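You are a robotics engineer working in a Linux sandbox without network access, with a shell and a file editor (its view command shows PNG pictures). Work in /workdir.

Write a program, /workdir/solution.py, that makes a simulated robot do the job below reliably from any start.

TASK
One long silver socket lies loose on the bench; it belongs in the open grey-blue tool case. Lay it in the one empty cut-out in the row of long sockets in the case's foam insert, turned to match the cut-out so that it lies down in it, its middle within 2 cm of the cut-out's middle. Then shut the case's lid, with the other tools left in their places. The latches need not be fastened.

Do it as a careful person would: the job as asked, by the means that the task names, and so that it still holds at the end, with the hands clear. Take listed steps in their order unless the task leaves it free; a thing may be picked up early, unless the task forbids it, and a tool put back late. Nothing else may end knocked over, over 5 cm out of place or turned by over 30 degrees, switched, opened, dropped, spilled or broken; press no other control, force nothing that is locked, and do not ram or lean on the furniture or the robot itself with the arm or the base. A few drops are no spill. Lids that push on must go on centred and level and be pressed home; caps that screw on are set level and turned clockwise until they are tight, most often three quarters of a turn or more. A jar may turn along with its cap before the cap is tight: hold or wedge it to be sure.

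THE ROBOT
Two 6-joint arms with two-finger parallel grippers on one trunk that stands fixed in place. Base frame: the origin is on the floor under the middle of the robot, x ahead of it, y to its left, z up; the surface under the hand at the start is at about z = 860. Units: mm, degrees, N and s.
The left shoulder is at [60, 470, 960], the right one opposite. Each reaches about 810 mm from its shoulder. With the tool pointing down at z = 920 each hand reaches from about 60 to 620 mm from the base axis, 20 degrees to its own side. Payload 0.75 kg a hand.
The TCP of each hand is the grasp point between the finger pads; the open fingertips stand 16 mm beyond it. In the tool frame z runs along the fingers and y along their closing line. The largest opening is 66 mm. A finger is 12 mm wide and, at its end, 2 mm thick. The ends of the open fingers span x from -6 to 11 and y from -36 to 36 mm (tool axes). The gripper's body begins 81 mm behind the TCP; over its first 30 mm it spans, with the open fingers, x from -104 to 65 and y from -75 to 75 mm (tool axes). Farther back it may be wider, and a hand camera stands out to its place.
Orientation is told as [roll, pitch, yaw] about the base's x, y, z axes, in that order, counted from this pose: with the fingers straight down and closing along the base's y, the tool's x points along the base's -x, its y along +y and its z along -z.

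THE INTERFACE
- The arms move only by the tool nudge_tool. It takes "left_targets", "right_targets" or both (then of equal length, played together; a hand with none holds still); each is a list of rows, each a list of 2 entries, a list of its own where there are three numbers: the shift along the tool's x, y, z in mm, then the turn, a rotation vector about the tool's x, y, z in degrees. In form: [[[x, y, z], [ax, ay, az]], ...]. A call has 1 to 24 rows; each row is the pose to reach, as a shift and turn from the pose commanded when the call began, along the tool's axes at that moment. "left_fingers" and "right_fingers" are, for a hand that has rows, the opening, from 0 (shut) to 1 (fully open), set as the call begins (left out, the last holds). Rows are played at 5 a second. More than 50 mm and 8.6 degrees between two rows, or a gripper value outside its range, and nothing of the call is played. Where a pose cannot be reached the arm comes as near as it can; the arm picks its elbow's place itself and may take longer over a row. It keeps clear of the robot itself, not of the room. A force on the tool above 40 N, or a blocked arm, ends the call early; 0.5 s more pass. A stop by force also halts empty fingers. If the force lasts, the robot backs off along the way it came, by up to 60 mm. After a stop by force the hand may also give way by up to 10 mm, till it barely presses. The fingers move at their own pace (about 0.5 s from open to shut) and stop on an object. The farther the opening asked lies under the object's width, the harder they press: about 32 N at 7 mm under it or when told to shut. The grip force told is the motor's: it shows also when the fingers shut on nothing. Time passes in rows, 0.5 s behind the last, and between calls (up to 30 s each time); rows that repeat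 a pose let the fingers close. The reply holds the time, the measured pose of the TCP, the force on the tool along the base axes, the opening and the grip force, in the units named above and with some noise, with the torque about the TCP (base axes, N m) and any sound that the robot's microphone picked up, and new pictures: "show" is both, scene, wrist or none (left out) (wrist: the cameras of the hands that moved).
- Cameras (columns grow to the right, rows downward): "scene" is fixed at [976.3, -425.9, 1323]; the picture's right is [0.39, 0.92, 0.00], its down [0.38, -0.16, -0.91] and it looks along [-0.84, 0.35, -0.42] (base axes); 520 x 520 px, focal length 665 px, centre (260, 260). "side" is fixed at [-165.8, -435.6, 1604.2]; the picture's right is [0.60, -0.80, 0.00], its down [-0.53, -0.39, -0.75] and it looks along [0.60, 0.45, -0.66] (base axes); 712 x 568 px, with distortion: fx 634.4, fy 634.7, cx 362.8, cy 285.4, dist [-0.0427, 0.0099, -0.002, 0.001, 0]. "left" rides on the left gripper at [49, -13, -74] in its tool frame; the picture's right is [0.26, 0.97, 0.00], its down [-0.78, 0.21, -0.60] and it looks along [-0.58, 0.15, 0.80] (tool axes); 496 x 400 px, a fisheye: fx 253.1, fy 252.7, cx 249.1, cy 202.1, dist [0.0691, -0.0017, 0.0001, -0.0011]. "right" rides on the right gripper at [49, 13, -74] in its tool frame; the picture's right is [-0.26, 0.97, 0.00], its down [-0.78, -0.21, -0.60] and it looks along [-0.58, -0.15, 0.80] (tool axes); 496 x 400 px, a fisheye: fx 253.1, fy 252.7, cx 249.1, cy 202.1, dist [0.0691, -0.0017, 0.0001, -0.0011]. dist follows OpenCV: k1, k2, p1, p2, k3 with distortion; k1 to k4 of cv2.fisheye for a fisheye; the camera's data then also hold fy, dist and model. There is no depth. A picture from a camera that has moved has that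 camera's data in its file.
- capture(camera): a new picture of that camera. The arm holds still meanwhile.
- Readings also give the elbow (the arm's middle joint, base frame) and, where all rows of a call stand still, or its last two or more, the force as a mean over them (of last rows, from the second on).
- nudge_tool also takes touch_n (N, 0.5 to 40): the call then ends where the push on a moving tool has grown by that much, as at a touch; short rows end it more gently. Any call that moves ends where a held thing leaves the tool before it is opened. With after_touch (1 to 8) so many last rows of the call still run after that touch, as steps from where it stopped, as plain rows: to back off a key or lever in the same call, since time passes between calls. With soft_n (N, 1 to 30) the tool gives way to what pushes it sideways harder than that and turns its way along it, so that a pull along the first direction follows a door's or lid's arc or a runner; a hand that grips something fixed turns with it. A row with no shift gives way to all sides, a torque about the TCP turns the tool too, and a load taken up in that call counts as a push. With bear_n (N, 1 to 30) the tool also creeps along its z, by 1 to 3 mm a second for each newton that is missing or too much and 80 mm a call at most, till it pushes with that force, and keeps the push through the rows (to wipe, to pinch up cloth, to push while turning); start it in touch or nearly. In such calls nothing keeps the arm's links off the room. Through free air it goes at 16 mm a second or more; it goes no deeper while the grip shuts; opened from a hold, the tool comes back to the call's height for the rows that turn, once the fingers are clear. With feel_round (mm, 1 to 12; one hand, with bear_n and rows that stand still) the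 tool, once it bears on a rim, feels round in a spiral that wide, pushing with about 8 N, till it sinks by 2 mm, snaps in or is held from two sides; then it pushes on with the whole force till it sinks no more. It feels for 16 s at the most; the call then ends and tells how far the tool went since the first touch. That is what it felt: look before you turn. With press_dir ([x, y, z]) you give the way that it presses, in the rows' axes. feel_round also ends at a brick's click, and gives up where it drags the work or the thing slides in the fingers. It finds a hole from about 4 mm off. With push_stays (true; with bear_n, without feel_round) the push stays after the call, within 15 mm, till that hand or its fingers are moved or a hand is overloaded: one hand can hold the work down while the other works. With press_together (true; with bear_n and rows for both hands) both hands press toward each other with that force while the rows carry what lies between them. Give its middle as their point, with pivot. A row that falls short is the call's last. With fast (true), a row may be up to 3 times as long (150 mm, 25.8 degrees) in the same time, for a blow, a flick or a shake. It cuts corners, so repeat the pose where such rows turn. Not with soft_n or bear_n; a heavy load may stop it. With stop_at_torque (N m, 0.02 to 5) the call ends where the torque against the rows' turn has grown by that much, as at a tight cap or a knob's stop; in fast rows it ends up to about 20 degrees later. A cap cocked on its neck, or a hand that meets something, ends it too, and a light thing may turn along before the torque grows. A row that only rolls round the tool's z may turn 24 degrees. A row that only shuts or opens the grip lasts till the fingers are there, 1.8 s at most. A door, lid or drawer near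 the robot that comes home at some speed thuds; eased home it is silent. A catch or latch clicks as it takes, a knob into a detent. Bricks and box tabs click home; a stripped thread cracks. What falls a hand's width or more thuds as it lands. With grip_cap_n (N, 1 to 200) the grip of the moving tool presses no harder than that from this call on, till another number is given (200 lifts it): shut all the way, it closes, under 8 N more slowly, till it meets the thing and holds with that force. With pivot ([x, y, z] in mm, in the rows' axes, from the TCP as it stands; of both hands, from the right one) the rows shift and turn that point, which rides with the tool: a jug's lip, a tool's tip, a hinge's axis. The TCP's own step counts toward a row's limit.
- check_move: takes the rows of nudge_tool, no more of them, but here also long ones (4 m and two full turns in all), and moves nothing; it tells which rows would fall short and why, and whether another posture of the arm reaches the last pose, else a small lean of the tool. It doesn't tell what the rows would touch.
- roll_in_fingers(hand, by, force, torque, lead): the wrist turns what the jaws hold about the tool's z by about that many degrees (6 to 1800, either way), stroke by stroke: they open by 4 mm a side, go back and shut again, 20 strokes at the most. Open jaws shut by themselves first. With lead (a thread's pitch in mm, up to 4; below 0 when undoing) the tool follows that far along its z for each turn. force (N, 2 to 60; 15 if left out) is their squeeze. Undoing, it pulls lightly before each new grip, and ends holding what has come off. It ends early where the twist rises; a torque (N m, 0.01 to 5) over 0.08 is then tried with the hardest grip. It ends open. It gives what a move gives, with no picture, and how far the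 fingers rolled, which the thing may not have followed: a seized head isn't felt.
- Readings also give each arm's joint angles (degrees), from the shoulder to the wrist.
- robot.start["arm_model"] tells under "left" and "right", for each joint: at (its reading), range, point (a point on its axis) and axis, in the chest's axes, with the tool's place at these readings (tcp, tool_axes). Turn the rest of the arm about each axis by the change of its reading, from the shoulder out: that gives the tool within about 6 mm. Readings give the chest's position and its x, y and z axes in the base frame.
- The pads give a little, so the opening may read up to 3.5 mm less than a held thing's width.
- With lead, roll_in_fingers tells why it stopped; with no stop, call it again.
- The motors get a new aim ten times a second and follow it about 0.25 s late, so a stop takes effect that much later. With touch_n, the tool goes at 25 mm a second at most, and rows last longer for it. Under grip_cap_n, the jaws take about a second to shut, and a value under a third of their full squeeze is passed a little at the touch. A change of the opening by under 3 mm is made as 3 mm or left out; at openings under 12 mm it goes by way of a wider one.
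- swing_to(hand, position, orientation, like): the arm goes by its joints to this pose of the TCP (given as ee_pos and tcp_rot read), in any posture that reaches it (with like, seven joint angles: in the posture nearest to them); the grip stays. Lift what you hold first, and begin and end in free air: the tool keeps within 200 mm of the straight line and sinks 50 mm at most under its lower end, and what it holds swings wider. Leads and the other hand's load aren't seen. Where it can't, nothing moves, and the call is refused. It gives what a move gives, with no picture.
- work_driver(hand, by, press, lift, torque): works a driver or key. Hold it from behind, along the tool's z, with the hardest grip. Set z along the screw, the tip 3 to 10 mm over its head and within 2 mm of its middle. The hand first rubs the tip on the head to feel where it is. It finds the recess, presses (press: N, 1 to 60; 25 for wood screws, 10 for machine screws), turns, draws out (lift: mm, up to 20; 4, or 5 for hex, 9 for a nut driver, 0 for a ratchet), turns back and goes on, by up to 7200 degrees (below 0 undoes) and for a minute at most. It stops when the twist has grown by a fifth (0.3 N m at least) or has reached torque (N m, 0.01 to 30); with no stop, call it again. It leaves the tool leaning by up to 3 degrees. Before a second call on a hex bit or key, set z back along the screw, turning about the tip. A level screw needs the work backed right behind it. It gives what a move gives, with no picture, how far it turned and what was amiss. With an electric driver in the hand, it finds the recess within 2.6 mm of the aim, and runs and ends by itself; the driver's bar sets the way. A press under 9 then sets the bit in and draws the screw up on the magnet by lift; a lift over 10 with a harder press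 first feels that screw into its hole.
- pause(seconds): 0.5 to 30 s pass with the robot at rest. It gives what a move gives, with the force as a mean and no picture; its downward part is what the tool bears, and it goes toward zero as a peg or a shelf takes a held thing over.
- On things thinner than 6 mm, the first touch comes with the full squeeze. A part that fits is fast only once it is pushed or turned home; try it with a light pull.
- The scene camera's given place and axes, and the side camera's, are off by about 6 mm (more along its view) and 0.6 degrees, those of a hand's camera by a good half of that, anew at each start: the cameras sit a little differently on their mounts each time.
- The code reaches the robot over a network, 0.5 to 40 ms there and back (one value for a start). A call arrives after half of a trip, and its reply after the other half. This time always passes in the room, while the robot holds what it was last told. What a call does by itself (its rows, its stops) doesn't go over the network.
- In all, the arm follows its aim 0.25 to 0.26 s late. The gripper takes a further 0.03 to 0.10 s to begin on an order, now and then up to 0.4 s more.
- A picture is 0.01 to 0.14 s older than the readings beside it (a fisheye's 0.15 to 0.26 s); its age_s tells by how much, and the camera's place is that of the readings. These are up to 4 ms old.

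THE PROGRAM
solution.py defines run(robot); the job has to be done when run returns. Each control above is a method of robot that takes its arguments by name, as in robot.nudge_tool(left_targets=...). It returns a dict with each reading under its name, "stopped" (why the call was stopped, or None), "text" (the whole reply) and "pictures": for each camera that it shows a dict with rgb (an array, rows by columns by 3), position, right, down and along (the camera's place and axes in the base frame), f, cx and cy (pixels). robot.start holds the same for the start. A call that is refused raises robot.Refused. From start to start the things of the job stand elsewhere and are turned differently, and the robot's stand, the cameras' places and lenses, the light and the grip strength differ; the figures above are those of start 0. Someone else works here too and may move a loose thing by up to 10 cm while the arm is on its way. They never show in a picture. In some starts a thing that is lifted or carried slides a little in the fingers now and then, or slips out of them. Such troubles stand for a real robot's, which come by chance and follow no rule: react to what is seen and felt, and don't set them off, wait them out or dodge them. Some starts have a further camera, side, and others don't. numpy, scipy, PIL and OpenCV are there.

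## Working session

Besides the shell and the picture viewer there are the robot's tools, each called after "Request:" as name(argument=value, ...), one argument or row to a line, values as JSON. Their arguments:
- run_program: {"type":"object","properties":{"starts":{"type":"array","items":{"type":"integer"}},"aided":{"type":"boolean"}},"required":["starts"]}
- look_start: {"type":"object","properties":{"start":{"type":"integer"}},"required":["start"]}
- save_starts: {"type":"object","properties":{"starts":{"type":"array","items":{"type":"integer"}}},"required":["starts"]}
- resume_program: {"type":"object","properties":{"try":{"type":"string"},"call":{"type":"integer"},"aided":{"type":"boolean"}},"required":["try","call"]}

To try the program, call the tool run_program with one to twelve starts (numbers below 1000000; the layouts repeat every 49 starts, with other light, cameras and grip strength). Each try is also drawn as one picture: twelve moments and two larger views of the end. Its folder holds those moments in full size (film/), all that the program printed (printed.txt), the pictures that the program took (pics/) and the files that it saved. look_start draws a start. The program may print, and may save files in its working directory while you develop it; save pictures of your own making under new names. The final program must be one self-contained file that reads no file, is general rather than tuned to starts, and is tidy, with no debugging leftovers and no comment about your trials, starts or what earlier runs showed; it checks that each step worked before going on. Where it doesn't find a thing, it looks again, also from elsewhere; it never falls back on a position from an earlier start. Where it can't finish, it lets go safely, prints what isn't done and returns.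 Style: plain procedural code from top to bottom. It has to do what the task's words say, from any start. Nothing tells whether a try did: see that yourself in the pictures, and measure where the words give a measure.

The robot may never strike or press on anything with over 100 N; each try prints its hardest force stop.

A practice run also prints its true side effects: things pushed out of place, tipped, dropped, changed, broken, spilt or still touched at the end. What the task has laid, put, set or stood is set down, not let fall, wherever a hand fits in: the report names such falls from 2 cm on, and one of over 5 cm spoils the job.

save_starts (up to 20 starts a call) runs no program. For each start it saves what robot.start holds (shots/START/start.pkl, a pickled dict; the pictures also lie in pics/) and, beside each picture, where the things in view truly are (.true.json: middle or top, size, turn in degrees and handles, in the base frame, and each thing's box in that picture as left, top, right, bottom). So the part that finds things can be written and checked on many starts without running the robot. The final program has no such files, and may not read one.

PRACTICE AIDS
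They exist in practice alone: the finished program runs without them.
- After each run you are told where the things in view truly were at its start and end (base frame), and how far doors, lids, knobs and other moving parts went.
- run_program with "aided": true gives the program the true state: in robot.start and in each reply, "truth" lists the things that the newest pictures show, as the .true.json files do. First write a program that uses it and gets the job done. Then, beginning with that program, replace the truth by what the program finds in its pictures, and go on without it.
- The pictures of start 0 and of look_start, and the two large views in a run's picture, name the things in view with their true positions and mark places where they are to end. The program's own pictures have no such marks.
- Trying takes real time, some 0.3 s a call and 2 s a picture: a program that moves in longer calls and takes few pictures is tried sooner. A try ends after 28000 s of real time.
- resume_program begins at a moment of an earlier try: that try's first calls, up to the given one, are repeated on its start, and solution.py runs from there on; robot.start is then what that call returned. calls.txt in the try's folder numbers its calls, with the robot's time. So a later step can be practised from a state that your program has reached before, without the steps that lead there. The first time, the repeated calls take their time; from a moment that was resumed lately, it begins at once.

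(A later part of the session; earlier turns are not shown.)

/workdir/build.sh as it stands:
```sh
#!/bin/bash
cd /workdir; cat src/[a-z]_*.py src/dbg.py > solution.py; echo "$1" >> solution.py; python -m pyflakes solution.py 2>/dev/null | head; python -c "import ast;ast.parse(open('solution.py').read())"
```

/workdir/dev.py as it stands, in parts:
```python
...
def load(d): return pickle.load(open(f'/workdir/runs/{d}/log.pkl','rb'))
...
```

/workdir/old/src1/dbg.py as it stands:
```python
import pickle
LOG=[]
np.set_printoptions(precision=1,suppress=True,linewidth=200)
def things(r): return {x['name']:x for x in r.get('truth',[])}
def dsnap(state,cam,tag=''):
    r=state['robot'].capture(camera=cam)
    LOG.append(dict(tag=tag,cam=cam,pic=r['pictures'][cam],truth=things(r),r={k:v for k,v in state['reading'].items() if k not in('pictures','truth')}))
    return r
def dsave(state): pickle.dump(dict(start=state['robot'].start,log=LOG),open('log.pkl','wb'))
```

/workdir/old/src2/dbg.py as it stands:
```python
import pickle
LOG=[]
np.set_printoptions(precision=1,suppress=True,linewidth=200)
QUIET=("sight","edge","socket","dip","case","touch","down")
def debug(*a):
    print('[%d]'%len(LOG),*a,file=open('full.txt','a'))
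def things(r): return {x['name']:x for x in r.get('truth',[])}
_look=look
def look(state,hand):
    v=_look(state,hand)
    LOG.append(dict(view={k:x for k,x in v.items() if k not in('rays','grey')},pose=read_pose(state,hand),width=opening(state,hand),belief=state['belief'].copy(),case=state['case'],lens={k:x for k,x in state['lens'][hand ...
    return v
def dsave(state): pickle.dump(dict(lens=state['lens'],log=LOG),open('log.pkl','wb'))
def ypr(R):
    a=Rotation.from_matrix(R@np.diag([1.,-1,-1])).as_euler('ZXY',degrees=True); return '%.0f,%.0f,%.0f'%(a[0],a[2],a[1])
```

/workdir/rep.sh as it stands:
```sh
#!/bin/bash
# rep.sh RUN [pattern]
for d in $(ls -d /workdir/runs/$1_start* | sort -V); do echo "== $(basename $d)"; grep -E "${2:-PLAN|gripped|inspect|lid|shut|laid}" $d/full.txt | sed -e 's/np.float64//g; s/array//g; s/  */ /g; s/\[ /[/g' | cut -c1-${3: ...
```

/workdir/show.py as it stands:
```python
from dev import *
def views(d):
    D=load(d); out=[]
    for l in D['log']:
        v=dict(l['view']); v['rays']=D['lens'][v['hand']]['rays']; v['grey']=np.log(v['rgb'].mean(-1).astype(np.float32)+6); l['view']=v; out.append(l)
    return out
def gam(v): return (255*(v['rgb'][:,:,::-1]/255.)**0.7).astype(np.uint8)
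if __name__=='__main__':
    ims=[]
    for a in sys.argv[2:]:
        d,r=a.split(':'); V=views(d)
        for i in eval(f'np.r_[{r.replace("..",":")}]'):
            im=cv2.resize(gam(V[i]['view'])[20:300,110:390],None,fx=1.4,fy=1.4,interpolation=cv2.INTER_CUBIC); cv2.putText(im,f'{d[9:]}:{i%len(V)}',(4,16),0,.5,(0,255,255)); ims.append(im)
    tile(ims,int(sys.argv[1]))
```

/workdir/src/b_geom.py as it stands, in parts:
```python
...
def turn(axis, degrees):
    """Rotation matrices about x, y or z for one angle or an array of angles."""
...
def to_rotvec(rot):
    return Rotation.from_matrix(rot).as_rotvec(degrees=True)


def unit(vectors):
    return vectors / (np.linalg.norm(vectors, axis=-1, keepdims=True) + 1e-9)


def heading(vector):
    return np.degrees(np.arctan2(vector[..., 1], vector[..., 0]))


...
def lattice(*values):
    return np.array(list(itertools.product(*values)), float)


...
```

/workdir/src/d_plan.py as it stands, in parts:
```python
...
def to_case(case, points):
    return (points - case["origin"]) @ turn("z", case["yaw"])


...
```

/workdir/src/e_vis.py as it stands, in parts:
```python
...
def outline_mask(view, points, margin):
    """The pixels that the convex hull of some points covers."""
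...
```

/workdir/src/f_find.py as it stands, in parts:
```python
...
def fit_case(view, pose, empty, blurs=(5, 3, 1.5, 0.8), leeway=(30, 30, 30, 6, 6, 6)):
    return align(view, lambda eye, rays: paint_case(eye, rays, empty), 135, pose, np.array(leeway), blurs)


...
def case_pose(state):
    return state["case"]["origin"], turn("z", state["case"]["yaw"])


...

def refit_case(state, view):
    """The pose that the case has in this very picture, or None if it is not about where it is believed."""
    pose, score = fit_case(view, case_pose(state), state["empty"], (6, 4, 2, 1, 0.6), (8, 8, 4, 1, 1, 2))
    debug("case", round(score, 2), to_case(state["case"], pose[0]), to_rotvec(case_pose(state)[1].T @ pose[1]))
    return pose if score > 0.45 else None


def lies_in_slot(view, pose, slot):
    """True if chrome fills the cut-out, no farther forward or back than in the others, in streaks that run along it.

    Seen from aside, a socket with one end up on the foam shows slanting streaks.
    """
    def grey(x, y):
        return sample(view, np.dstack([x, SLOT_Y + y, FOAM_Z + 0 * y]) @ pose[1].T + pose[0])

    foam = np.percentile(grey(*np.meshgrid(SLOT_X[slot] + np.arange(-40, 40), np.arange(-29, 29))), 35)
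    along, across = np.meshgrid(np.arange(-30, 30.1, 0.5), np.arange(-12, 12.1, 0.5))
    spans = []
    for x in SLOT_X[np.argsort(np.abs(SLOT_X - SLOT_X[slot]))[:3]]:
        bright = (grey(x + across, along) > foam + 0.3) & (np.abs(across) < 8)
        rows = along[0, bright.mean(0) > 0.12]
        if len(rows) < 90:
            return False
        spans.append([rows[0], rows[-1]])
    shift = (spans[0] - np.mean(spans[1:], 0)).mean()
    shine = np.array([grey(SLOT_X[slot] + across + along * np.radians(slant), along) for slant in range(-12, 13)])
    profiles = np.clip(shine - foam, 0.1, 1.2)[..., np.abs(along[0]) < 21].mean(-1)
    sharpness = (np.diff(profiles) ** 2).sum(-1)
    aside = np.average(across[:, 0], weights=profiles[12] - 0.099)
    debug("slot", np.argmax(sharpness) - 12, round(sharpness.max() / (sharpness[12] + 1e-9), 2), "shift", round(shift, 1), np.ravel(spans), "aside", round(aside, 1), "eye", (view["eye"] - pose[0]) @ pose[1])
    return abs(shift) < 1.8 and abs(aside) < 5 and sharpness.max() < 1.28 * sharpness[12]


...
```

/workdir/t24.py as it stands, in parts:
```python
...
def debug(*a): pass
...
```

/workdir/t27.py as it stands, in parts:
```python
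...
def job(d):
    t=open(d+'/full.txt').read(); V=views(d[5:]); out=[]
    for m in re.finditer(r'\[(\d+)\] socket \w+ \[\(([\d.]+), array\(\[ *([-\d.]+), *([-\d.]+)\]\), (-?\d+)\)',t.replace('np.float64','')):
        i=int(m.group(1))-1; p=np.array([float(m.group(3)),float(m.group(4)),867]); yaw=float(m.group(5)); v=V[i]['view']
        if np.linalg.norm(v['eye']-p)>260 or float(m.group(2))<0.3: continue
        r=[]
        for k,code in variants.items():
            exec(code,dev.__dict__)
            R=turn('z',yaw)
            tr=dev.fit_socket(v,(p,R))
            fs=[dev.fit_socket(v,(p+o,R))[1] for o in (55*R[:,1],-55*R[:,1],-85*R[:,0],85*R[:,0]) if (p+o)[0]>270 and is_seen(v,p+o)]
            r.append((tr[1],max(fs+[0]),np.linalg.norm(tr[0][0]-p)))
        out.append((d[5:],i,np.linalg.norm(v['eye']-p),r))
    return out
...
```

Request:
run_program(
  starts=[15,16,19,21,23,24],
)

```text
start 15: the program ran to its end; ended at 195 s after 123 calls; force stops 0; side effects: none; picture: runs/015_start15/film.png
truly, at the start (base frame, mm): 10 mm deep socket middle [335.0, 100.0, 867.0], turned -90.0 degrees; tool case foam top [350.0, -216.0, 874.0], turned -112.0 degrees; tool case lid middle [436.0, -251.0, 933.0], turned to 105.0 degrees (shut 0.0, open 105.0); tool case right latch middle [423.0, -298.0, 1006.0], turned to 80.0 degrees (shut 0.0, open 80.0); tool case left latch middle [459.0, -209.0, 1006.0], turned to 80.0 degrees (shut 0.0, open 80.0); universal joint tip middle [350.0, -312.0, 872.0], turned to 0.0 degrees (shut 0.0, open 40.0); universal joint middle [358.0, -293.0, 872.0], turned -5.0 degrees; 6 mm deep socket middle [294.0, -293.0, 872.0], turned -112.0 degrees; 7 mm deep socket middle [304.0, -269.0, 872.0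], turned -112.0 degrees; 8 mm deep socket middle [314.0, -244.0, 872.0], turned -113.0 degrees; 9 mm deep socket middle [324.0, -220.0, 872.0], turned -113.0 degrees; tool case middle [348.0, -215.0, 872.0], turned -112.0 degrees; tee handle head middle [379.0, -181.0, 875.0], slid to -0.0 (shut 0.0, open 47.0); sliding tee handle middle [379.0, -181.0, 872.0], turned -112.0 degrees; 11 mm deep socket middle [345.0, -170.0, 874.0], turned -112.0 degrees; spinner handle middle [392.0, -206.0, 877.0], turned 158.0 degrees
truly, at the end (base frame, mm): 10 mm deep socket middle [332.0, -194.0, 873.0], turned -112.0 degrees; tool case foam top [347.0, -215.0, 874.0], turned -112.0 degrees; tool case lid middle [347.0, -215.0, 904.0], turned to -0.0 degrees (shut 0.0, open 105.0); 6 mm deep socket middle [292.0, -292.0, 872.0], turned -112.0 degrees; 7 mm deep socket middle [302.0, -268.0, 872.0], turned -112.0 degrees; tool case right latch middle [263.0, -233.0, 890.0], turned to 79.7 degrees (shut 0.0, open 80.0); 8 mm deep socket middle [312.0, -242.0, 872.0], turned -112.0 degrees; 9 mm deep socket middle [322.0, -218.0, 872.0], turned -112.0 degrees; tool case middle [346.0, -215.0, 872.0], turned -112.0 degrees; 11 mm deep socket middle [342.0, -169.0, 874.0], turned -112.0 degrees; parts tray middle [550.0, 385.0, 870.0], turned -94.0 degrees; tool case left latch middle [300.0, -144.0, 890.0], turned to 79.7 degrees (shut 0.0, open 80.0); 12 mm deep socket middle [352.0, -146.0, 874.0], turned -113.0 degrees; 13 mm deep socket middle [362.0, -122.0, 875.0], turned -112.0 degrees; microfibre cloth middle [620.0, -561.0, 866.0], its own corners [[508.0, -482.0, 863.0], [534.0, -655.0, 863.0], [731.0, -638.0, 864.0], [706.0, -453.0, 863.0]], 95% lying open; stop bracket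 middle [640.0, 527.0, 885.0], turned -90.0 degrees
truly, parts that move: tool case lid turns from 0 (shut) to 105 (open) degrees: 105 at the start, -0 to 105 on the way, -0 at the end; tool case right latch turns from 0 (shut) to 80 (open) degrees: 80 at the start, 79.7 to 80 on the way, 79.7 at the end; tool case left latch turns from 0 (shut) to 80 (open) degrees: 80 at the start, 79.7 to 80 on the way, 79.7 at the end; universal joint tip turns from 0 (shut) to 40 (open) degrees: 0 at the start, 0 to 0 on the way, 0 at the end; tee handle head slides from 0 (shut) to 47 (open) mm: -0 at the start, -0 to -0 on the way, -0 at the end; universal joint cross turns from 0 (shut) to 40 (open) degrees: 0 at the start, 0 to 0 on the way, -0 at the end; breaker bar head turns from 0 (shut) to 90 (open) degrees: -0 at the start, -0 to -0 on the way, -0 at the end; ratchet drive square turns from 0 (shut) to 360 (open) degrees: -0 at the start, -0 to -0 on the way, -0 at the end

start 16: the program ran to its end; ended at 186 s after 98 calls; force stops 0; side effects: none; picture: runs/015_start16/film.png
truly, at the start (base frame, mm): 10 mm deep socket middle [335.0, 100.0, 867.0], turned -90.0 degrees; tool case foam top [425.0, -102.0, 874.0], turned -155.0 degrees; tool case lid middle [465.0, -186.0, 933.0], turned to 105.0 degrees (shut 0.0, open 105.0); tool case right latch middle [423.0, -211.0, 1006.0], turned to 80.0 degrees (shut 0.0, open 80.0); tool case left latch middle [510.0, -171.0, 1006.0], turned to 80.0 degrees (shut 0.0, open 80.0); universal joint tip middle [360.0, -173.0, 872.0], turned to 0.0 degrees (shut 0.0, open 40.0); 6 mm deep socket middle [332.0, -121.0, 872.0], turned -155.0 degrees; universal joint cross middle [369.0, -169.0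, 872.0], turned to 0.0 degrees (shut 0.0, open 40.0); universal joint middle [379.0, -164.0, 872.0], turned -47.0 degrees; 7 mm deep socket middle [356.0, -110.0, 872.0], turned -155.0 degrees; 8 mm deep socket middle [380.0, -99.0, 872.0], turned -155.0 degrees; 9 mm deep socket middle [404.0, -87.0, 872.0], turned -155.0 degrees; tool case middle [424.0, -100.0, 872.0], turned -155.0 degrees; tee handle head middle [470.0, -96.0, 875.0], slid to -0.0 (shut 0.0, open 47.0); 11 mm deep socket middle [453.0, -64.0, 874.0], turned -155.0 degrees; sliding tee handle middle [470.0, -96.0, 872.0], turned -155.0 degrees
truly, at the end (base frame, mm): 10 mm deep socket middle [430.0, -74.0, 873.0], turned -156.0 degrees; tool case foam top [427.0, -99.0, 874.0], turned -156.0 degrees; tool case lid middle [427.0, -99.0, 904.0], turned to -0.0 degrees (shut 0.0, open 105.0); parts tray middle [550.0, 385.0, 870.0], turned -94.0 degrees; universal joint tip middle [359.0, -169.0, 872.0], turned to 0.0 degrees (shut 0.0, open 40.0); universal joint cross middle [369.0, -165.0, 872.0], turned to -0.0 degrees (shut 0.0, open 40.0); universal joint middle [378.0, -161.0, 872.0], turned -156.0 degrees; 6 mm deep socket middle [333.0, -116.0, 872.0], turned -156.0 degrees; 7 mm deep socket middle [359.0, -105.0, 872.0], turned -156.0 degrees; 8 mm deep socket middle [383.0, -94.0, 872.0], turned -156.0 degrees; tool case middle [426.0, -97.0, 872.0], turned -156.0 degrees; 9 mm deep socket middle [406.0, -83.0, 872.0], turned -156.0 degrees; tool case right latch middle [354.0, -53.0, 890.0], turned to 79.6 degrees (shut 0.0, open 80.0); microfibre cloth middle [620.0, -560.0, 866.0], its own corners [[508.0, -482.0, 863.0], [534.0, -655.0, 863.0], [731.0, -638.0, 864.0], [706.0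, -453.0, 863.0]], 95% lying open; spinner handle middle [464.0, -121.0, 877.0], turned 114.0 degrees
truly, parts that move: tool case lid turns from 0 (shut) to 105 (open) degrees: 105 at the start, -0 to 105 on the way, -0 at the end; tool case right latch turns from 0 (shut) to 80 (open) degrees: 80 at the start, 79.6 to 80 on the way, 79.6 at the end; tool case left latch turns from 0 (shut) to 80 (open) degrees: 80 at the start, 79.7 to 80 on the way, 79.7 at the end; universal joint tip turns from 0 (shut) to 40 (open) degrees: 0 at the start, 0 to 0 on the way, 0 at the end; universal joint cross turns from 0 (shut) to 40 (open) degrees: 0 at the start, 0 to 0 on the way, -0 at the end; tee handle head slides from 0 (shut) to 47 (open) mm: -0 at the start, -0 to -0 on the way, -0 at the end; breaker bar head turns from 0 (shut) to 90 (open) degrees: -0 at the start, -0 to -0 on the way, -0 at the end; ratchet drive square turns from 0 (shut) to 360 (open) degrees: -0 at the start, -0 to -0 on the way, -0 at the end

start 19: the program ran to its end; ended at 160 s after 100 calls; force stops 0; side effects: none; picture: runs/015_start19/film.png
truly, at the start (base frame, mm): 10 mm deep socket middle [335.0, 150.0, 867.0], turned -90.0 degrees; tool case foam top [361.0, -80.0, 874.0], turned -81.0 degrees; tool case lid middle [453.0, -65.0, 933.0], turned to 105.0 degrees (shut 0.0, open 105.0); tool case right latch middle [466.0, -112.0, 1006.0], turned to 80.0 degrees (shut 0.0, open 80.0); tool case left latch middle [450.0, -17.0, 1006.0], turned to 80.0 degrees (shut 0.0, open 80.0); 7 mm deep socket middle [350.0, -149.0, 872.0], turned -81.0 degrees; 6 mm deep socket middle [354.0, -175.0, 872.0], turned -81.0 degrees; 8 mm deep socket middle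 [345.0, -123.0, 872.0], turned -81.0 degrees; 9 mm deep socket middle [341.0, -97.0, 872.0], turned -81.0 degrees; universal joint middle [408.0, -142.0, 872.0], turned 27.0 degrees; universal joint tip middle [412.0, -162.0, 872.0], turned to 0.0 degrees (shut 0.0, open 40.0); tool case middle [359.0, -80.0, 872.0], turned -81.0 degrees; 13 mm deep socket middle [324.0, 7.0, 875.0], turned -81.0 degrees; 11 mm deep socket middle [332.0, -43.0, 874.0], turned -81.0 degrees; tee handle head middle [367.0, -35.0, 875.0], slid to -0.0 (shut 0.0, open 47.0); sliding tee handle middle [367.0, -35.0, 872.0], turned -81.0 degrees
truly, at the end (base frame, mm): 10 mm deep socket middle [335.0, -68.0, 873.0], turned -82.0 degrees; tool case foam top [360.0, -79.0, 874.0], turned -82.0 degrees; tool case lid middle [360.0, -79.0, 904.0], turned to -0.0 degrees (shut 0.0, open 105.0); parts tray middle [550.0, 435.0, 870.0], turned -94.0 degrees; 6 mm deep socket middle [350.0, -173.0, 872.0], turned -82.0 degrees; tool case right latch middle [295.0, -136.0, 890.0], turned to 79.6 degrees (shut 0.0, open 80.0); 7 mm deep socket middle [347.0, -148.0, 872.0], turned -82.0 degrees; universal joint tip middle [409.0, -165.0, 872.0], turned to 0.0 degrees (shut 0.0, open 40.0); universal joint middle [406.0, -144.0, 872.0], turned -83.0 degrees; 8 mm deep socket middle [343.0, -122.0, 872.0], turned -82.0 degrees; 9 mm deep socket middle [340.0, -96.0, 872.0], turned -82.0 degrees; microfibre cloth middle [620.0, -510.0, 866.0], its own corners [[508.0, -432.0, 863.0], [534.0, -605.0, 863.0], [731.0, -588.0, 864.0], [706.0, -403.0, 863.0]], 95% lying open; tool case middle [358.0, -80.0, 872.0], turned -82.0 degrees; breaker bar head middle [576.0, 212.0, 866.0], turned to -0.0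 degrees (shut 0.0, open 90.0)
truly, parts that move: tool case lid turns from 0 (shut) to 105 (open) degrees: 105 at the start, -0 to 105 on the way, -0 at the end; tool case right latch turns from 0 (shut) to 80 (open) degrees: 80 at the start, 79.6 to 80 on the way, 79.6 at the end; tool case left latch turns from 0 (shut) to 80 (open) degrees: 80 at the start, 79.6 to 80 on the way, 79.6 at the end; universal joint tip turns from 0 (shut) to 40 (open) degrees: 0 at the start, 0 to 0 on the way, 0 at the end; tee handle head slides from 0 (shut) to 47 (open) mm: -0 at the start, -0 to -0 on the way, -0 at the end; breaker bar head turns from 0 (shut) to 90 (open) degrees: -0 at the start, -0 to -0 on the way, -0 at the end; universal joint cross turns from 0 (shut) to 40 (open) degrees: 0 at the start, 0 to 0 on the way, -0 at the end

start 21: the program ran to its end; ended at 235 s after 158 calls; force stops 0; side effects: none; picture: runs/015_start21/film.png
truly, at the start (base frame, mm): 10 mm deep socket middle [385.0, 100.0, 867.0], turned -90.0 degrees; tool case foam top [420.0, -142.0, 874.0], turned -98.0 degrees; tool case lid middle [512.0, -154.0, 933.0], turned to 105.0 degrees (shut 0.0, open 105.0); tool case right latch middle [511.0, -203.0, 1006.0], turned to 80.0 degrees (shut 0.0, open 80.0); 6 mm deep socket middle [385.0, -231.0, 872.0], turned -98.0 degrees; 7 mm deep socket middle [389.0, -205.0, 872.0], turned -97.0 degrees; 8 mm deep socket middle [393.0, -178.0, 872.0], turned -98.0 degrees; universal joint tip middle [445.0, -235.0, 872.0], turned to 0.0 degrees (shut 0.0, open 40.0); universal joint middle [447.0, -215.0, 872.0], turned 10.0 degrees; 9 mm deep socket middle [396.0, -152.0, 872.0], turned -98.0 degrees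; tool case left latch middle [524.0, -108.0, 1006.0], turned to 80.0 degrees (shut 0.0, open 80.0); tool case middle [418.0, -142.0, 872.0], turned -98.0 degrees; 13 mm deep socket middle [410.0, -48.0, 875.0], turned -98.0 degrees; 11 mm deep socket middle [403.0, -98.0, 874.0], turned -98.0 degrees; tee handle head middle [439.0, -101.0, 875.0], slid to -0.0 (shut 0.0, open 47.0); 12 mm deep socket middle [407.0, -74.0, 874.0], turned -98.0 degrees
truly, at the end (base frame, mm): 10 mm deep socket middle [391.0, -120.0, 873.0], turned -102.0 degrees; tool case foam top [410.0, -138.0, 874.0], turned -102.0 degrees; tool case lid middle [410.0, -138.0, 904.0], turned to -0.0 degrees (shut 0.0, open 105.0); 6 mm deep socket middle [370.0, -224.0, 872.0], turned -102.0 degrees; universal joint tip middle [428.0, -232.0, 872.0], turned to -0.0 degrees (shut 0.0, open 40.0); tool case right latch middle [331.0, -170.0, 890.0], turned to 79.7 degrees (shut 0.0, open 80.0); 7 mm deep socket middle [375.0, -198.0, 872.0], turned -102.0 degrees; universal joint middle [432.0, -212.0, 872.0], turned -102.0 degrees; 8 mm deep socket middle [380.0, -172.0, 872.0], turned -102.0 degrees; 9 mm deep socket middle [386.0, -146.0, 872.0], turned -102.0 degrees; tool case middle [409.0, -137.0, 872.0], turned -102.0 degrees; parts tray middle [600.0, 385.0, 870.0], turned -94.0 degrees; tool case left latch middle [350.0, -76.0, 890.0], turned to 79.7 degrees (shut 0.0, open 80.0); 11 mm deep socket middle [397.0, -93.0, 874.0], turned -102.0 degrees; tee handle head middle [432.0, -98.0, 875.0], slid to -0.0 (shut 0.0, open 47.0); sliding tee handle middle [432.0, -98.0, 872.0], turned -102.0 degrees
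truly, parts that move: tool case lid turns from 0 (shut) to 105 (open) degrees: 105 at the start, -0 to 105 on the way, -0 at the end; tool case right latch turns from 0 (shut) to 80 (open) degrees: 80 at the start, 79.7 to 80 on the way, 79.7 at the end; universal joint tip turns from 0 (shut) to 40 (open) degrees: 0 at the start, 0 to 0 on the way, -0 at the end; tool case left latch turns from 0 (shut) to 80 (open) degrees: 80 at the start, 79.7 to 80 on the way, 79.7 at the end; tee handle head slides from 0 (shut) to 47 (open) mm: -0 at the start, -0 to -0 on the way, -0 at the end; universal joint cross turns from 0 (shut) to 40 (open) degrees: 0 at the start, 0 to 0 on the way, -0 at the end; breaker bar head turns from 0 (shut) to 90 (open) degrees: -0 at the start, -0 to -0 on the way, -0 at the end; ratchet drive square turns from 0 (shut) to 360 (open) degrees: -0 at the start, -0 to -0 on the way, -0 at the end

start 23: the program ran to its end; ended at 160 s after 98 calls; force stops 0; side effects: none; picture: runs/015_start23/film.png
truly, at the start (base frame, mm): 10 mm deep socket middle [335.0, 50.0, 867.0], turned -90.0 degrees; tool case foam top [429.0, -248.0, 874.0], turned -79.0 degrees; tool case lid middle [520.0, -230.0, 933.0], turned to 105.0 degrees (shut 0.0, open 105.0); 6 mm deep socket middle [425.0, -343.0, 872.0], turned -79.0 degrees; tool case right latch middle [535.0, -276.0, 1006.0], turned to 80.0 degrees (shut 0.0, open 80.0); 7 mm deep socket middle [420.0, -317.0, 872.0], turned -79.0 degrees; 8 mm deep socket middle [415.0, -291.0, 872.0], turned -79.0 degrees; universal joint tip middle [482.0, -328.0, 872.0], turned to 0.0 degrees (shut 0.0, open 40.0); 9 mm deep socket middle [410.0, -265.0, 872.0], turned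 -79.0 degrees; universal joint middle [478.0, -308.0, 872.0], turned 29.0 degrees; parts tray middle [550.0, 335.0, 870.0], turned -94.0 degrees; tool case middle [427.0, -248.0, 872.0], turned -79.0 degrees; tool case left latch middle [516.0, -182.0, 1006.0], turned to 80.0 degrees (shut 0.0, open 80.0); 11 mm deep socket middle [399.0, -212.0, 874.0], turned -79.0 degrees; stop bracket middle [640.0, 477.0, 885.0], turned -90.0 degrees; tee handle head middle [434.0, -203.0, 875.0], slid to -0.0 (shut 0.0, open 47.0)
truly, at the end (base frame, mm): 10 mm deep socket middle [410.0, -237.0, 873.0], turned -79.0 degrees; tool case foam top [434.0, -247.0, 874.0], turned -79.0 degrees; tool case lid middle [434.0, -247.0, 904.0], turned to -0.0 degrees (shut 0.0, open 105.0); tool case right latch middle [373.0, -307.0, 890.0], turned to 79.5 degrees (shut 0.0, open 80.0); 6 mm deep socket middle [429.0, -342.0, 872.0], turned -79.0 degrees; 7 mm deep socket middle [424.0, -316.0, 872.0], turned -79.0 degrees; 8 mm deep socket middle [419.0, -290.0, 872.0], turned -79.0 degrees; tool case left latch middle [354.0, -213.0, 890.0], turned to 79.5 degrees (shut 0.0, open 80.0); 9 mm deep socket middle [414.0, -264.0, 872.0], turned -79.0 degrees; universal joint tip middle [487.0, -327.0, 872.0], turned to 0.0 degrees (shut 0.0, open 40.0); universal joint middle [483.0, -307.0, 872.0], turned -79.0 degrees; tool case middle [432.0, -247.0, 872.0], turned -79.0 degrees; 11 mm deep socket middle [404.0, -212.0, 874.0], turned -79.0 degrees; 12 mm deep socket middle [399.0, -186.0, 874.0], turned -79.0 degrees; parts tray middle [550.0, 335.0, 870.0], turned -94.0 degrees; tee handle head middle [439.0, -202.0, 875.0], slid to -0.0 (shut 0.0, open 47.0)
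truly, parts that move: tool case lid turns from 0 (shut) to 105 (open) degrees: 105 at the start, -0 to 105 on the way, -0 at the end; tool case right latch turns from 0 (shut) to 80 (open) degrees: 80 at the start, 79.5 to 80 on the way, 79.5 at the end; universal joint tip turns from 0 (shut) to 40 (open) degrees: 0 at the start, 0 to 0 on the way, 0 at the end; tool case left latch turns from 0 (shut) to 80 (open) degrees: 80 at the start, 79.5 to 80 on the way, 79.5 at the end; tee handle head slides from 0 (shut) to 47 (open) mm: -0 at the start, -0 to -0 on the way, -0 at the end; universal joint cross turns from 0 (shut) to 40 (open) degrees: 0 at the start, 0 to 0 on the way, -0 at the end; breaker bar head turns from 0 (shut) to 90 (open) degrees: -0 at the start, -0 to -0 on the way, -0 at the end; ratchet drive square turns from 0 (shut) to 360 (open) degrees: -0 at the start, -0 to -0 on the way, -0 at the end

start 24: the program ran to its end; ended at 207 s after 126 calls; force stops 0; side effects: none; picture: runs/015_start24/film.png
truly, at the start (base frame, mm): 10 mm deep socket middle [335.0, 100.0, 867.0], turned -90.0 degrees; tool case foam top [334.0, -163.0, 874.0], turned -101.0 degrees; tool case lid middle [425.0, -181.0, 933.0], turned to 105.0 degrees (shut 0.0, open 105.0); tool case right latch middle [421.0, -229.0, 1006.0], turned to 80.0 degrees (shut 0.0, open 80.0); tool case left latch middle [439.0, -135.0, 1006.0], turned to 80.0 degrees (shut 0.0, open 80.0); universal joint tip middle [353.0, -258.0, 872.0], turned to 0.0 degrees (shut 0.0, open 40.0); 13 mm deep socket middle [329.0, -68.0, 875.0], turned -101.0 degrees; universal joint cross middle [355.0, -247.0, 872.0], turned to 0.0 degrees (shut 0.0, open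 40.0); universal joint middle [357.0, -237.0, 872.0], turned 7.0 degrees; 12 mm deep socket middle [325.0, -94.0, 874.0], turned -101.0 degrees; 6 mm deep socket middle [295.0, -250.0, 872.0], turned -101.0 degrees; 7 mm deep socket middle [300.0, -224.0, 872.0], turned -101.0 degrees; 11 mm deep socket middle [320.0, -119.0, 874.0], turned -101.0 degrees; tee handle head middle [355.0, -123.0, 875.0], slid to -0.0 (shut 0.0, open 47.0); sliding tee handle middle [355.0, -123.0, 872.0], turned -101.0 degrees; spinner handle middle [373.0, -145.0, 877.0], turned 169.0 degrees
truly, at the end (base frame, mm): 10 mm deep socket middle [315.0, -148.0, 873.0], turned -101.0 degrees; tool case foam top [334.0, -164.0, 874.0], turned -101.0 degrees; tool case lid middle [334.0, -164.0, 904.0], turned to -0.0 degrees (shut 0.0, open 105.0); 6 mm deep socket middle [295.0, -251.0, 872.0], turned -100.0 degrees; universal joint tip middle [354.0, -259.0, 872.0], turned to 0.0 degrees (shut 0.0, open 40.0); universal joint cross middle [356.0, -249.0, 872.0], turned to -0.0 degrees (shut 0.0, open 40.0); universal joint middle [358.0, -238.0, 872.0], turned -101.0 degrees; 7 mm deep socket middle [300.0, -224.0, 872.0], turned -100.0 degrees; tool case right latch middle [255.0, -199.0, 890.0], turned to 79.7 degrees (shut 0.0, open 80.0); 8 mm deep socket middle [305.0, -198.0, 872.0], turned -101.0 degrees; 9 mm deep socket middle [310.0, -172.0, 872.0], turned -101.0 degrees; tool case middle [332.0, -164.0, 872.0], turned -101.0 degrees; parts tray middle [550.0, 385.0, 870.0], turned -94.0 degrees; 11 mm deep socket middle [319.0, -122.0, 874.0], turned -101.0 degrees; tee handle head middle [355.0, -125.0, 875.0], slid to -0.0 (shut 0.0, open 47.0); sliding tee handle middle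 [355.0, -125.0, 872.0], turned -101.0 degrees
truly, parts that move: tool case lid turns from 0 (shut) to 105 (open) degrees: 105 at the start, -0 to 105 on the way, -0 at the end; tool case right latch turns from 0 (shut) to 80 (open) degrees: 80 at the start, 79.7 to 80 on the way, 79.7 at the end; tool case left latch turns from 0 (shut) to 80 (open) degrees: 80 at the start, 79.7 to 80 on the way, 79.7 at the end; universal joint tip turns from 0 (shut) to 40 (open) degrees: 0 at the start, 0 to 0 on the way, 0 at the end; universal joint cross turns from 0 (shut) to 40 (open) degrees: 0 at the start, 0 to 0 on the way, -0 at the end; tee handle head slides from 0 (shut) to 47 (open) mm: -0 at the start, -0 to -0 on the way, -0 at the end; breaker bar head turns from 0 (shut) to 90 (open) degrees: -0 at the start, -0 to -0 on the way, -0 at the end; ratchet drive square turns from 0 (shut) to 360 (open) degrees: -0 at the start, -0 to -0 on the way, -0 at the end
```

```bash
cd /workdir && ./rep.sh 015 "PLAN|slot|down|slid|gripped|lid gap" 100 | sed 's/ edge.*//; s/ eye.*//; s/\(shift [-0-9.]*\).*/\1/'
```

```text
== 015_start15
[8] PLAN left 39 False [342. 40. 867.] -0,0,0 40,0,0
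[11] gripped 13.2 [-3.2 -0.4 9. ]
[11] PLAN right 9 False None 40,-15,0 -23,-15,0
[14] gripped 13.2 [-1.9 1.3 9.9]
[17] down [-0.5 -0.2 -0.3] -0.1
[18] slid [-0.5 6. -0.3] 13.6
[19] slot 0 1.0 shift 0.1
[21] lid gap True 4.3
== 015_start16
[9] PLAN left 34 False None -0,-35,0 -64,-35,-8
[12] gripped 13.2 [-0.9 -0.4 11.1]
[15] down [0. 0.1 -0.1] 0.1
[16] slid [-0.7 8.2 -0.5] 13.4
[18] slot 0 1.0 shift -0.1
[20] lid gap True 6.6
== 015_start19
[8] PLAN left 35 False None 2,-20,0 11,-20,-15
[11] gripped 13.3 [0.4 -1.3 10.9]
[14] down [1.8 -0.5 12.3] -0.9
[14] down [1. 1.9 4. ] 1.6
[15] slid [1.3 6.3 -0.3] 13.6
[16] slot -1 1.05 shift -0.9
[18] lid gap True 3.0
== 015_start21
[8] PLAN left 47 False [388. 70. 867.] -0,0,0 40,0,0
[11] gripped 13.5 [0.7 -0.5 9.1]
[11] PLAN right 18 False None 40,-25,5 -9,-25,0
[14] gripped 13.0 [-4.4 1.9 9.6]
[17] PLAN right 22 False None 37,-30,0 -8,-30,0
[20] gripped 13.2 [-1.3 0.2 10.7]
[23] down [-0.2 -0.2 -2. ] -0.4
[24] slid [-0.8 6.9 -0.4] 13.5
[25] slot 0 1.0 shift -0.5
[27] lid gap True 2.3
== 015_start23
[8] PLAN right 14 False None 1,-20,5 11,-20,0
[11] gripped 13.5 [1.2 -0.9 11.9]
[14] down [0.2 0.4 -2.4] 0.6
[15] slid [-2. 9. -0.] 13.5
[16] slot 0 1.0 shift 0.0
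[18] lid gap True -1.5
== 015_start24
[8] PLAN left 39 False [340. 40. 867.] -0,0,0 40,0,0
[11] gripped 13.3 [0.6 0.3 9.1]
[11] PLAN right 9 False None 40,-15,0 -12,-15,0
[14] gripped 13.1 [-4.9 -0.7 9.1]
[17] down [-0.2 -1.2 0.2] -1.2
[18] slid [-0.6 5.5 -0.1] 13.4
[19] slot 0 1.0 shift 0.1
[21] lid gap True 4.0
```

```bash
cd /workdir && sed -n '/^\[14\] gripped/,$p' runs/015_start21/full.txt | sed -e 's/np.float64//g; s/array//g; s/  */ /g' | grep -E "sight|case|held|dip|touch|lid|press" | cut -c1-110; python show.py 3 015_start21:14,15,16,20,25,26
```

```text
[15] held 13.0 0.27 [-6.1 1.8 9.1] 0.29 [-6.5 1.8 8.9]
[15] case 0.56 [-7.5 12. -4.7] [-2. 0. -1.1]
[15] dip move [ -6.3 35. -18.5]
[16] held 13.0 0.25 [-6.1 1.8 9.1] 0.3 [-6.5 1.8 8.9]
[16] case 0.19 [-5.6 -7.3 -8.3] [ 0.1 -0.1 0.7]
[17] sight right True 3 0.85 1.0 [ 414.8 -152. 858.2] [ -0.8 2.1 -99.2]
[17] touch 19.2 of 24.5 [-5.7, -8.2, 4.9]
[19] touch 13.0 of 17.5 [-11.0, -21.5, 3.9]
[21] held 13.2 0.46 [-0.6 1.1 11.2] 0.46 [-0.6 1.1 11.2]
[21] case 0.84 [12.4 6.6 -4.9] [-1.7 -0.7 -1.1]
[21] dip move [ 11.6 28.9 -20.3]
[22] held 13.2 0.36 [-0.8 0.9 11.1] 0.36 [-0.8 0.9 11.1]
[22] case 0.79 [11.6 6.7 -3.6] [-1.4 -0.5 -1.2]
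[22] dip move [-0.7 0.9 -7.6]
[23] held 13.2 0.39 [-0.8 0.8 11.2] 0.39 [-0.8 0.8 11.2]
[23] case 0.78 [11.4 6.9 -3.6] [-1.4 -0.5 -1.2]
[23] dip move [-0.6 -0.1 0.5]
[23] touch 14.7 of 21.0 [-0.4, -0.6, 12.7]
[24] slid [-0.8 6.9 -0.4] 13.5
[25] sight right True 3 0.9 0.78 [ 412.6 -145.4 861.2] [ -0.5 1.8 -98.7]
[25] lid plan (30, 30, 0, -10, 0, 23, 21)
[26] sight right True 3 0.89 0.42 [ 409.7 -150.4 859.7] [ 3.1 -3.2 -98.4]
[27] case 0.07 [-4.5 6.3 -1.1] [-0. -0.2 -1.4]
[27] press -0,0,0 6
[27] touch 15.1 of 21.0 [-2.1, -0.7, 10.7]
[27] lid gap True 2.3
```

View /workdir/v/a.png

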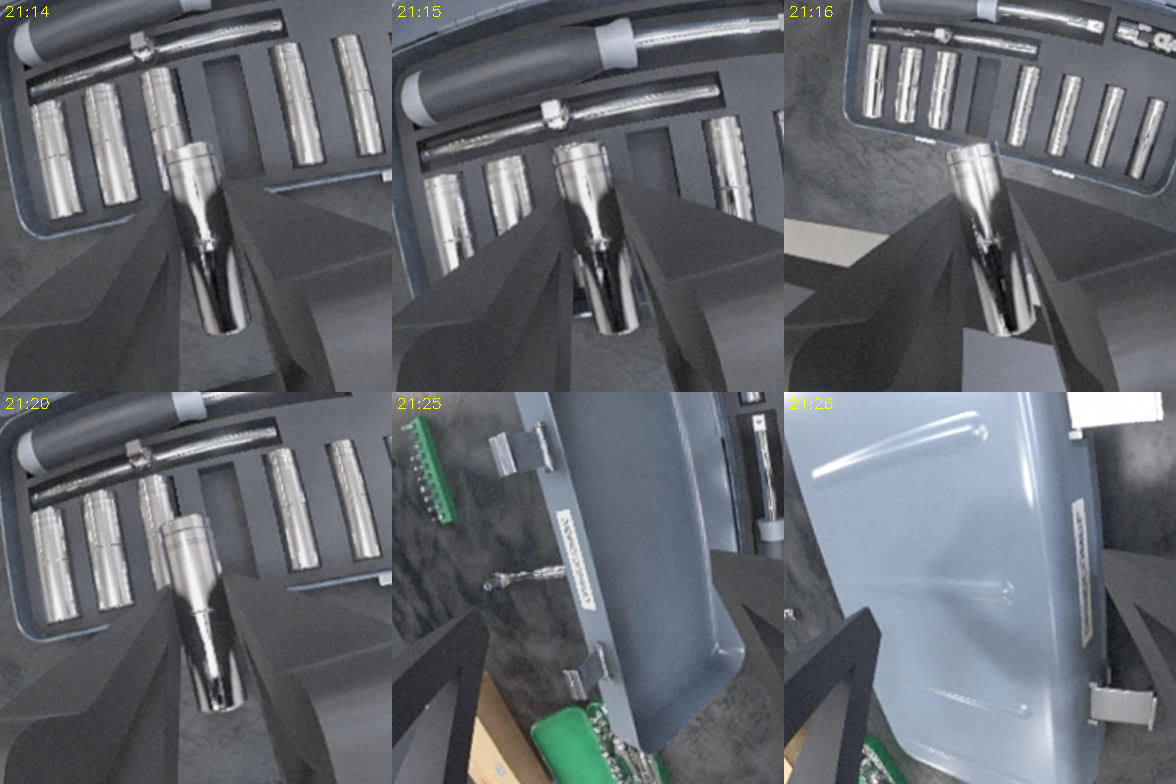

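```bash
cd /workdir && python - <<'E'
p='src/f_find.py'; s=open(p).read()
a=s.index('def refit_case'); b=s.index('def lies_in_slot')
s=s[:a]+'''def refit_case(state, view):
    """The pose that the case has in this very picture, or None if it is not about where it is believed.

    The row of sockets also matches when it is one place out, so the fit starts from several places along it.
    """
    (origin, rot), leeway = case_pose(state), (8, 8, 4, 1, 1, 2)
    fits = [fit_case(view, (origin + shift * rot[:, 0], rot), state["empty"], (6, 4, 2, 1, 0.6), leeway)
            for shift in (0, -15, 15)]
    pose, score = max(fits, key=lambda fit: fit[1])
    debug("case", [round(fit[1], 2) for fit in fits], to_case(state["case"], pose[0]), to_rotvec(rot.T @ pose[1]))
    return pose if score > 0.45 else None


'''+s[b:]
open(p,'w').write(s)
E
cat > t28.py <<'E'
from show import *
import re,os,dev
from multiprocessing import Pool
cv2.setNumThreads(1)
def job(d):
    t=open(d+'/full.txt').read(); V=views(d[5:]); out=[]
    ms=list(re.finditer(r'\[(\d+)\] held [\d.]+ [\d.]+ \[([-\d. ]+)\]',t))
    for m in ms[:1]+ms[-1:]:
        i=int(m.group(1))-1; l=V[i]; v=l['view']; pos,rot=l['pose']; h=np.array(m.group(2).split(),float)
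        ax=unit(rot[:,0]*[1,1,0]); corners=lattice([-28,28],[-8,8],[-8,8])@turn('z',heading(ax)).T+pos+rot@h
        v=dict(v,free=v['free']&~outline_mask(v,corners,2)); o,R=l['case']['origin'],turn('z',l['case']['yaw'])
        t0=time.time(); fits=[fit_case(v,(o+s*R[:,0],R),3,(6,4,2,1,.6),(8,8,4,1,1,2)) for s in (0,-15,15)]
        b=max(fits,key=lambda f:f[1]); off=(b[0][0]-o)@R
        alias=max([f[1] for f in fits if abs((f[0][0]-b[0][0])@R[:,0])>8]+[0])
        out.append((d[5:],i,round(fits[0][1],2),round(b[1],2),round(alias,2),off,round(time.time()-t0,1)))
    return out
if __name__=='__main__':
    R=sum(Pool(2).map(job,sorted(glob.glob('runs/01[0-5]*'))),[])
    for r in R:
        if r[3]-r[2]>0.03 or r[3]<0.65 or r[3]-r[4]<0.25 or np.abs(r[5]).max()>10: print(*r)
    print(len(R),np.percentile(np.abs([r[5] for r in R]),[50,90,100],axis=0))
E
time python t28.py
```

```text
010_start18 15 0.59 0.59 0.27 [3.  4.  1.7] 2.6
010_start18 17 0.58 0.58 0.4 [3.5 2.4 2.8] 4.6
010_start29 21 0.64 0.64 0.42 [1.2 1.7 0.2] 9.3
011_start13 13 0.7 0.7 0.46 [-1.8  7.7 -3.2] 7.7
011_start17 25 0.66 0.66 0.43 [-15.1   4.7   2.9] 8.5
012_start10 11 0.6 0.6 0.37 [ 0.4  5.4 -1.1] 2.1
012_start10 23 0.64 0.64 0.44 [2.5 0.4 1. ] 3.3
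012_start5 14 0.59 0.59 0.36 [ 0.9  7.5 -2.4] 1.5
012_start5 16 0.56 0.56 0.4 [ 1.2  6.1 -0.4] 3.5
012_start6 14 0.57 0.57 0.39 [ 1.5  6.9 -2. ] 1.9
012_start6 26 0.6 0.6 0.41 [-4.7  3.7 -0.2] 3.9
012_start8 25 0.58 0.58 0.39 [ 0.3  0.1 -0.9] 2.3
012_start8 27 0.58 0.58 0.43 [ 0.7 -1.1  0.2] 3.8
013_start10 11 0.58 0.58 0.35 [ 1.2  6.2 -2. ] 2.4
013_start10 33 0.61 0.61 0.18 [ 2.   0.5 -0.5] 3.4
013_start6 14 0.58 0.58 0.34 [ 1.3  6.8 -2. ] 2.6
013_start6 26 0.61 0.61 0.43 [-5.8  0.  -0.8] 4.0
014_start10 11 0.58 0.58 0.41 [ 1.9  5.8 -0.1] 2.0
014_start10 13 0.6 0.6 0.4 [2.1 5.2 0. ] 2.4
014_start14 11 0.76 0.76 0.53 [ 2.7  4.6 -1.8] 3.7
014_start15 14 0.59 0.59 0.27 [ 3.1  7.6 -2.9] 2.6
014_start6 14 0.59 0.59 0.35 [ 1.5  5.3 -1.8] 1.8
014_start6 16 0.61 0.61 0.28 [ 1.3  6.6 -0.2] 4.0
015_start16 12 0.72 0.72 0.49 [ 1.  -0.   0.6] 3.3
015_start21 14 0.56 0.83 0.56 [18.9 11.7 -5. ] 4.1
015_start21 22 0.78 0.78 0.5 [11.4  6.9 -3.6] 8.0
52 [[ 1.5  4.7  1.6]
 [ 4.7  7.3  3.1]
 [18.9 11.7  5. ]]
real	2m8.764s
user	3m55.753s
sys	0m3.024s
```

```bash
cd /workdir && cat > t29.py <<'E'
import glob,re,numpy as np,json,os
for d in sorted(glob.glob('runs/01*')):
    s=int(d.split('start')[1]); t=open(d+'/full.txt').read().replace('np.float64','')
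    f=glob.glob(f'shots/{s%49}/pics/*.true.json') or glob.glob(f'shots/{s%49}/*.true.json')
    tr=None
    for g in f:
        J=json.load(open(g)); J=J if isinstance(J,list) else J.get('things',J)
        for x in J:
            if x['name'].startswith('10 mm deep'): tr=x['middle']
    a=t[:t.index('gripped')]
    ms=re.findall(r'socket \w+ \[\(([\d.]+), array\(\[ *([-\d.]+), *([-\d.]+)\]\), (-?\d+)\)',a)
    e=np.array(ms[-1][1:3],float)-tr[:2] if tr else None
    sl=[(m) for m in re.findall(r'held [\d.]+ ([\d.]+) \[ *([-\d.]+).*?\] ([\d.]+) \[ *([-\d.]+)',t) if abs(float(m[1])-float(m[3]))>2]
    if e is None or np.abs(e).max()>12 or sl: print(d[5:],e,ms[-1][3],sl[:3])
E
python t29.py; ./build.sh ""
```

```text
Traceback (most recent call last):
  File "/workdir/t29.py", line 9, in <module>
    if x['name'].startswith('10 mm deep'): tr=x['middle']
                                              ~^^^^^^^^^^
KeyError: 'middle'
```

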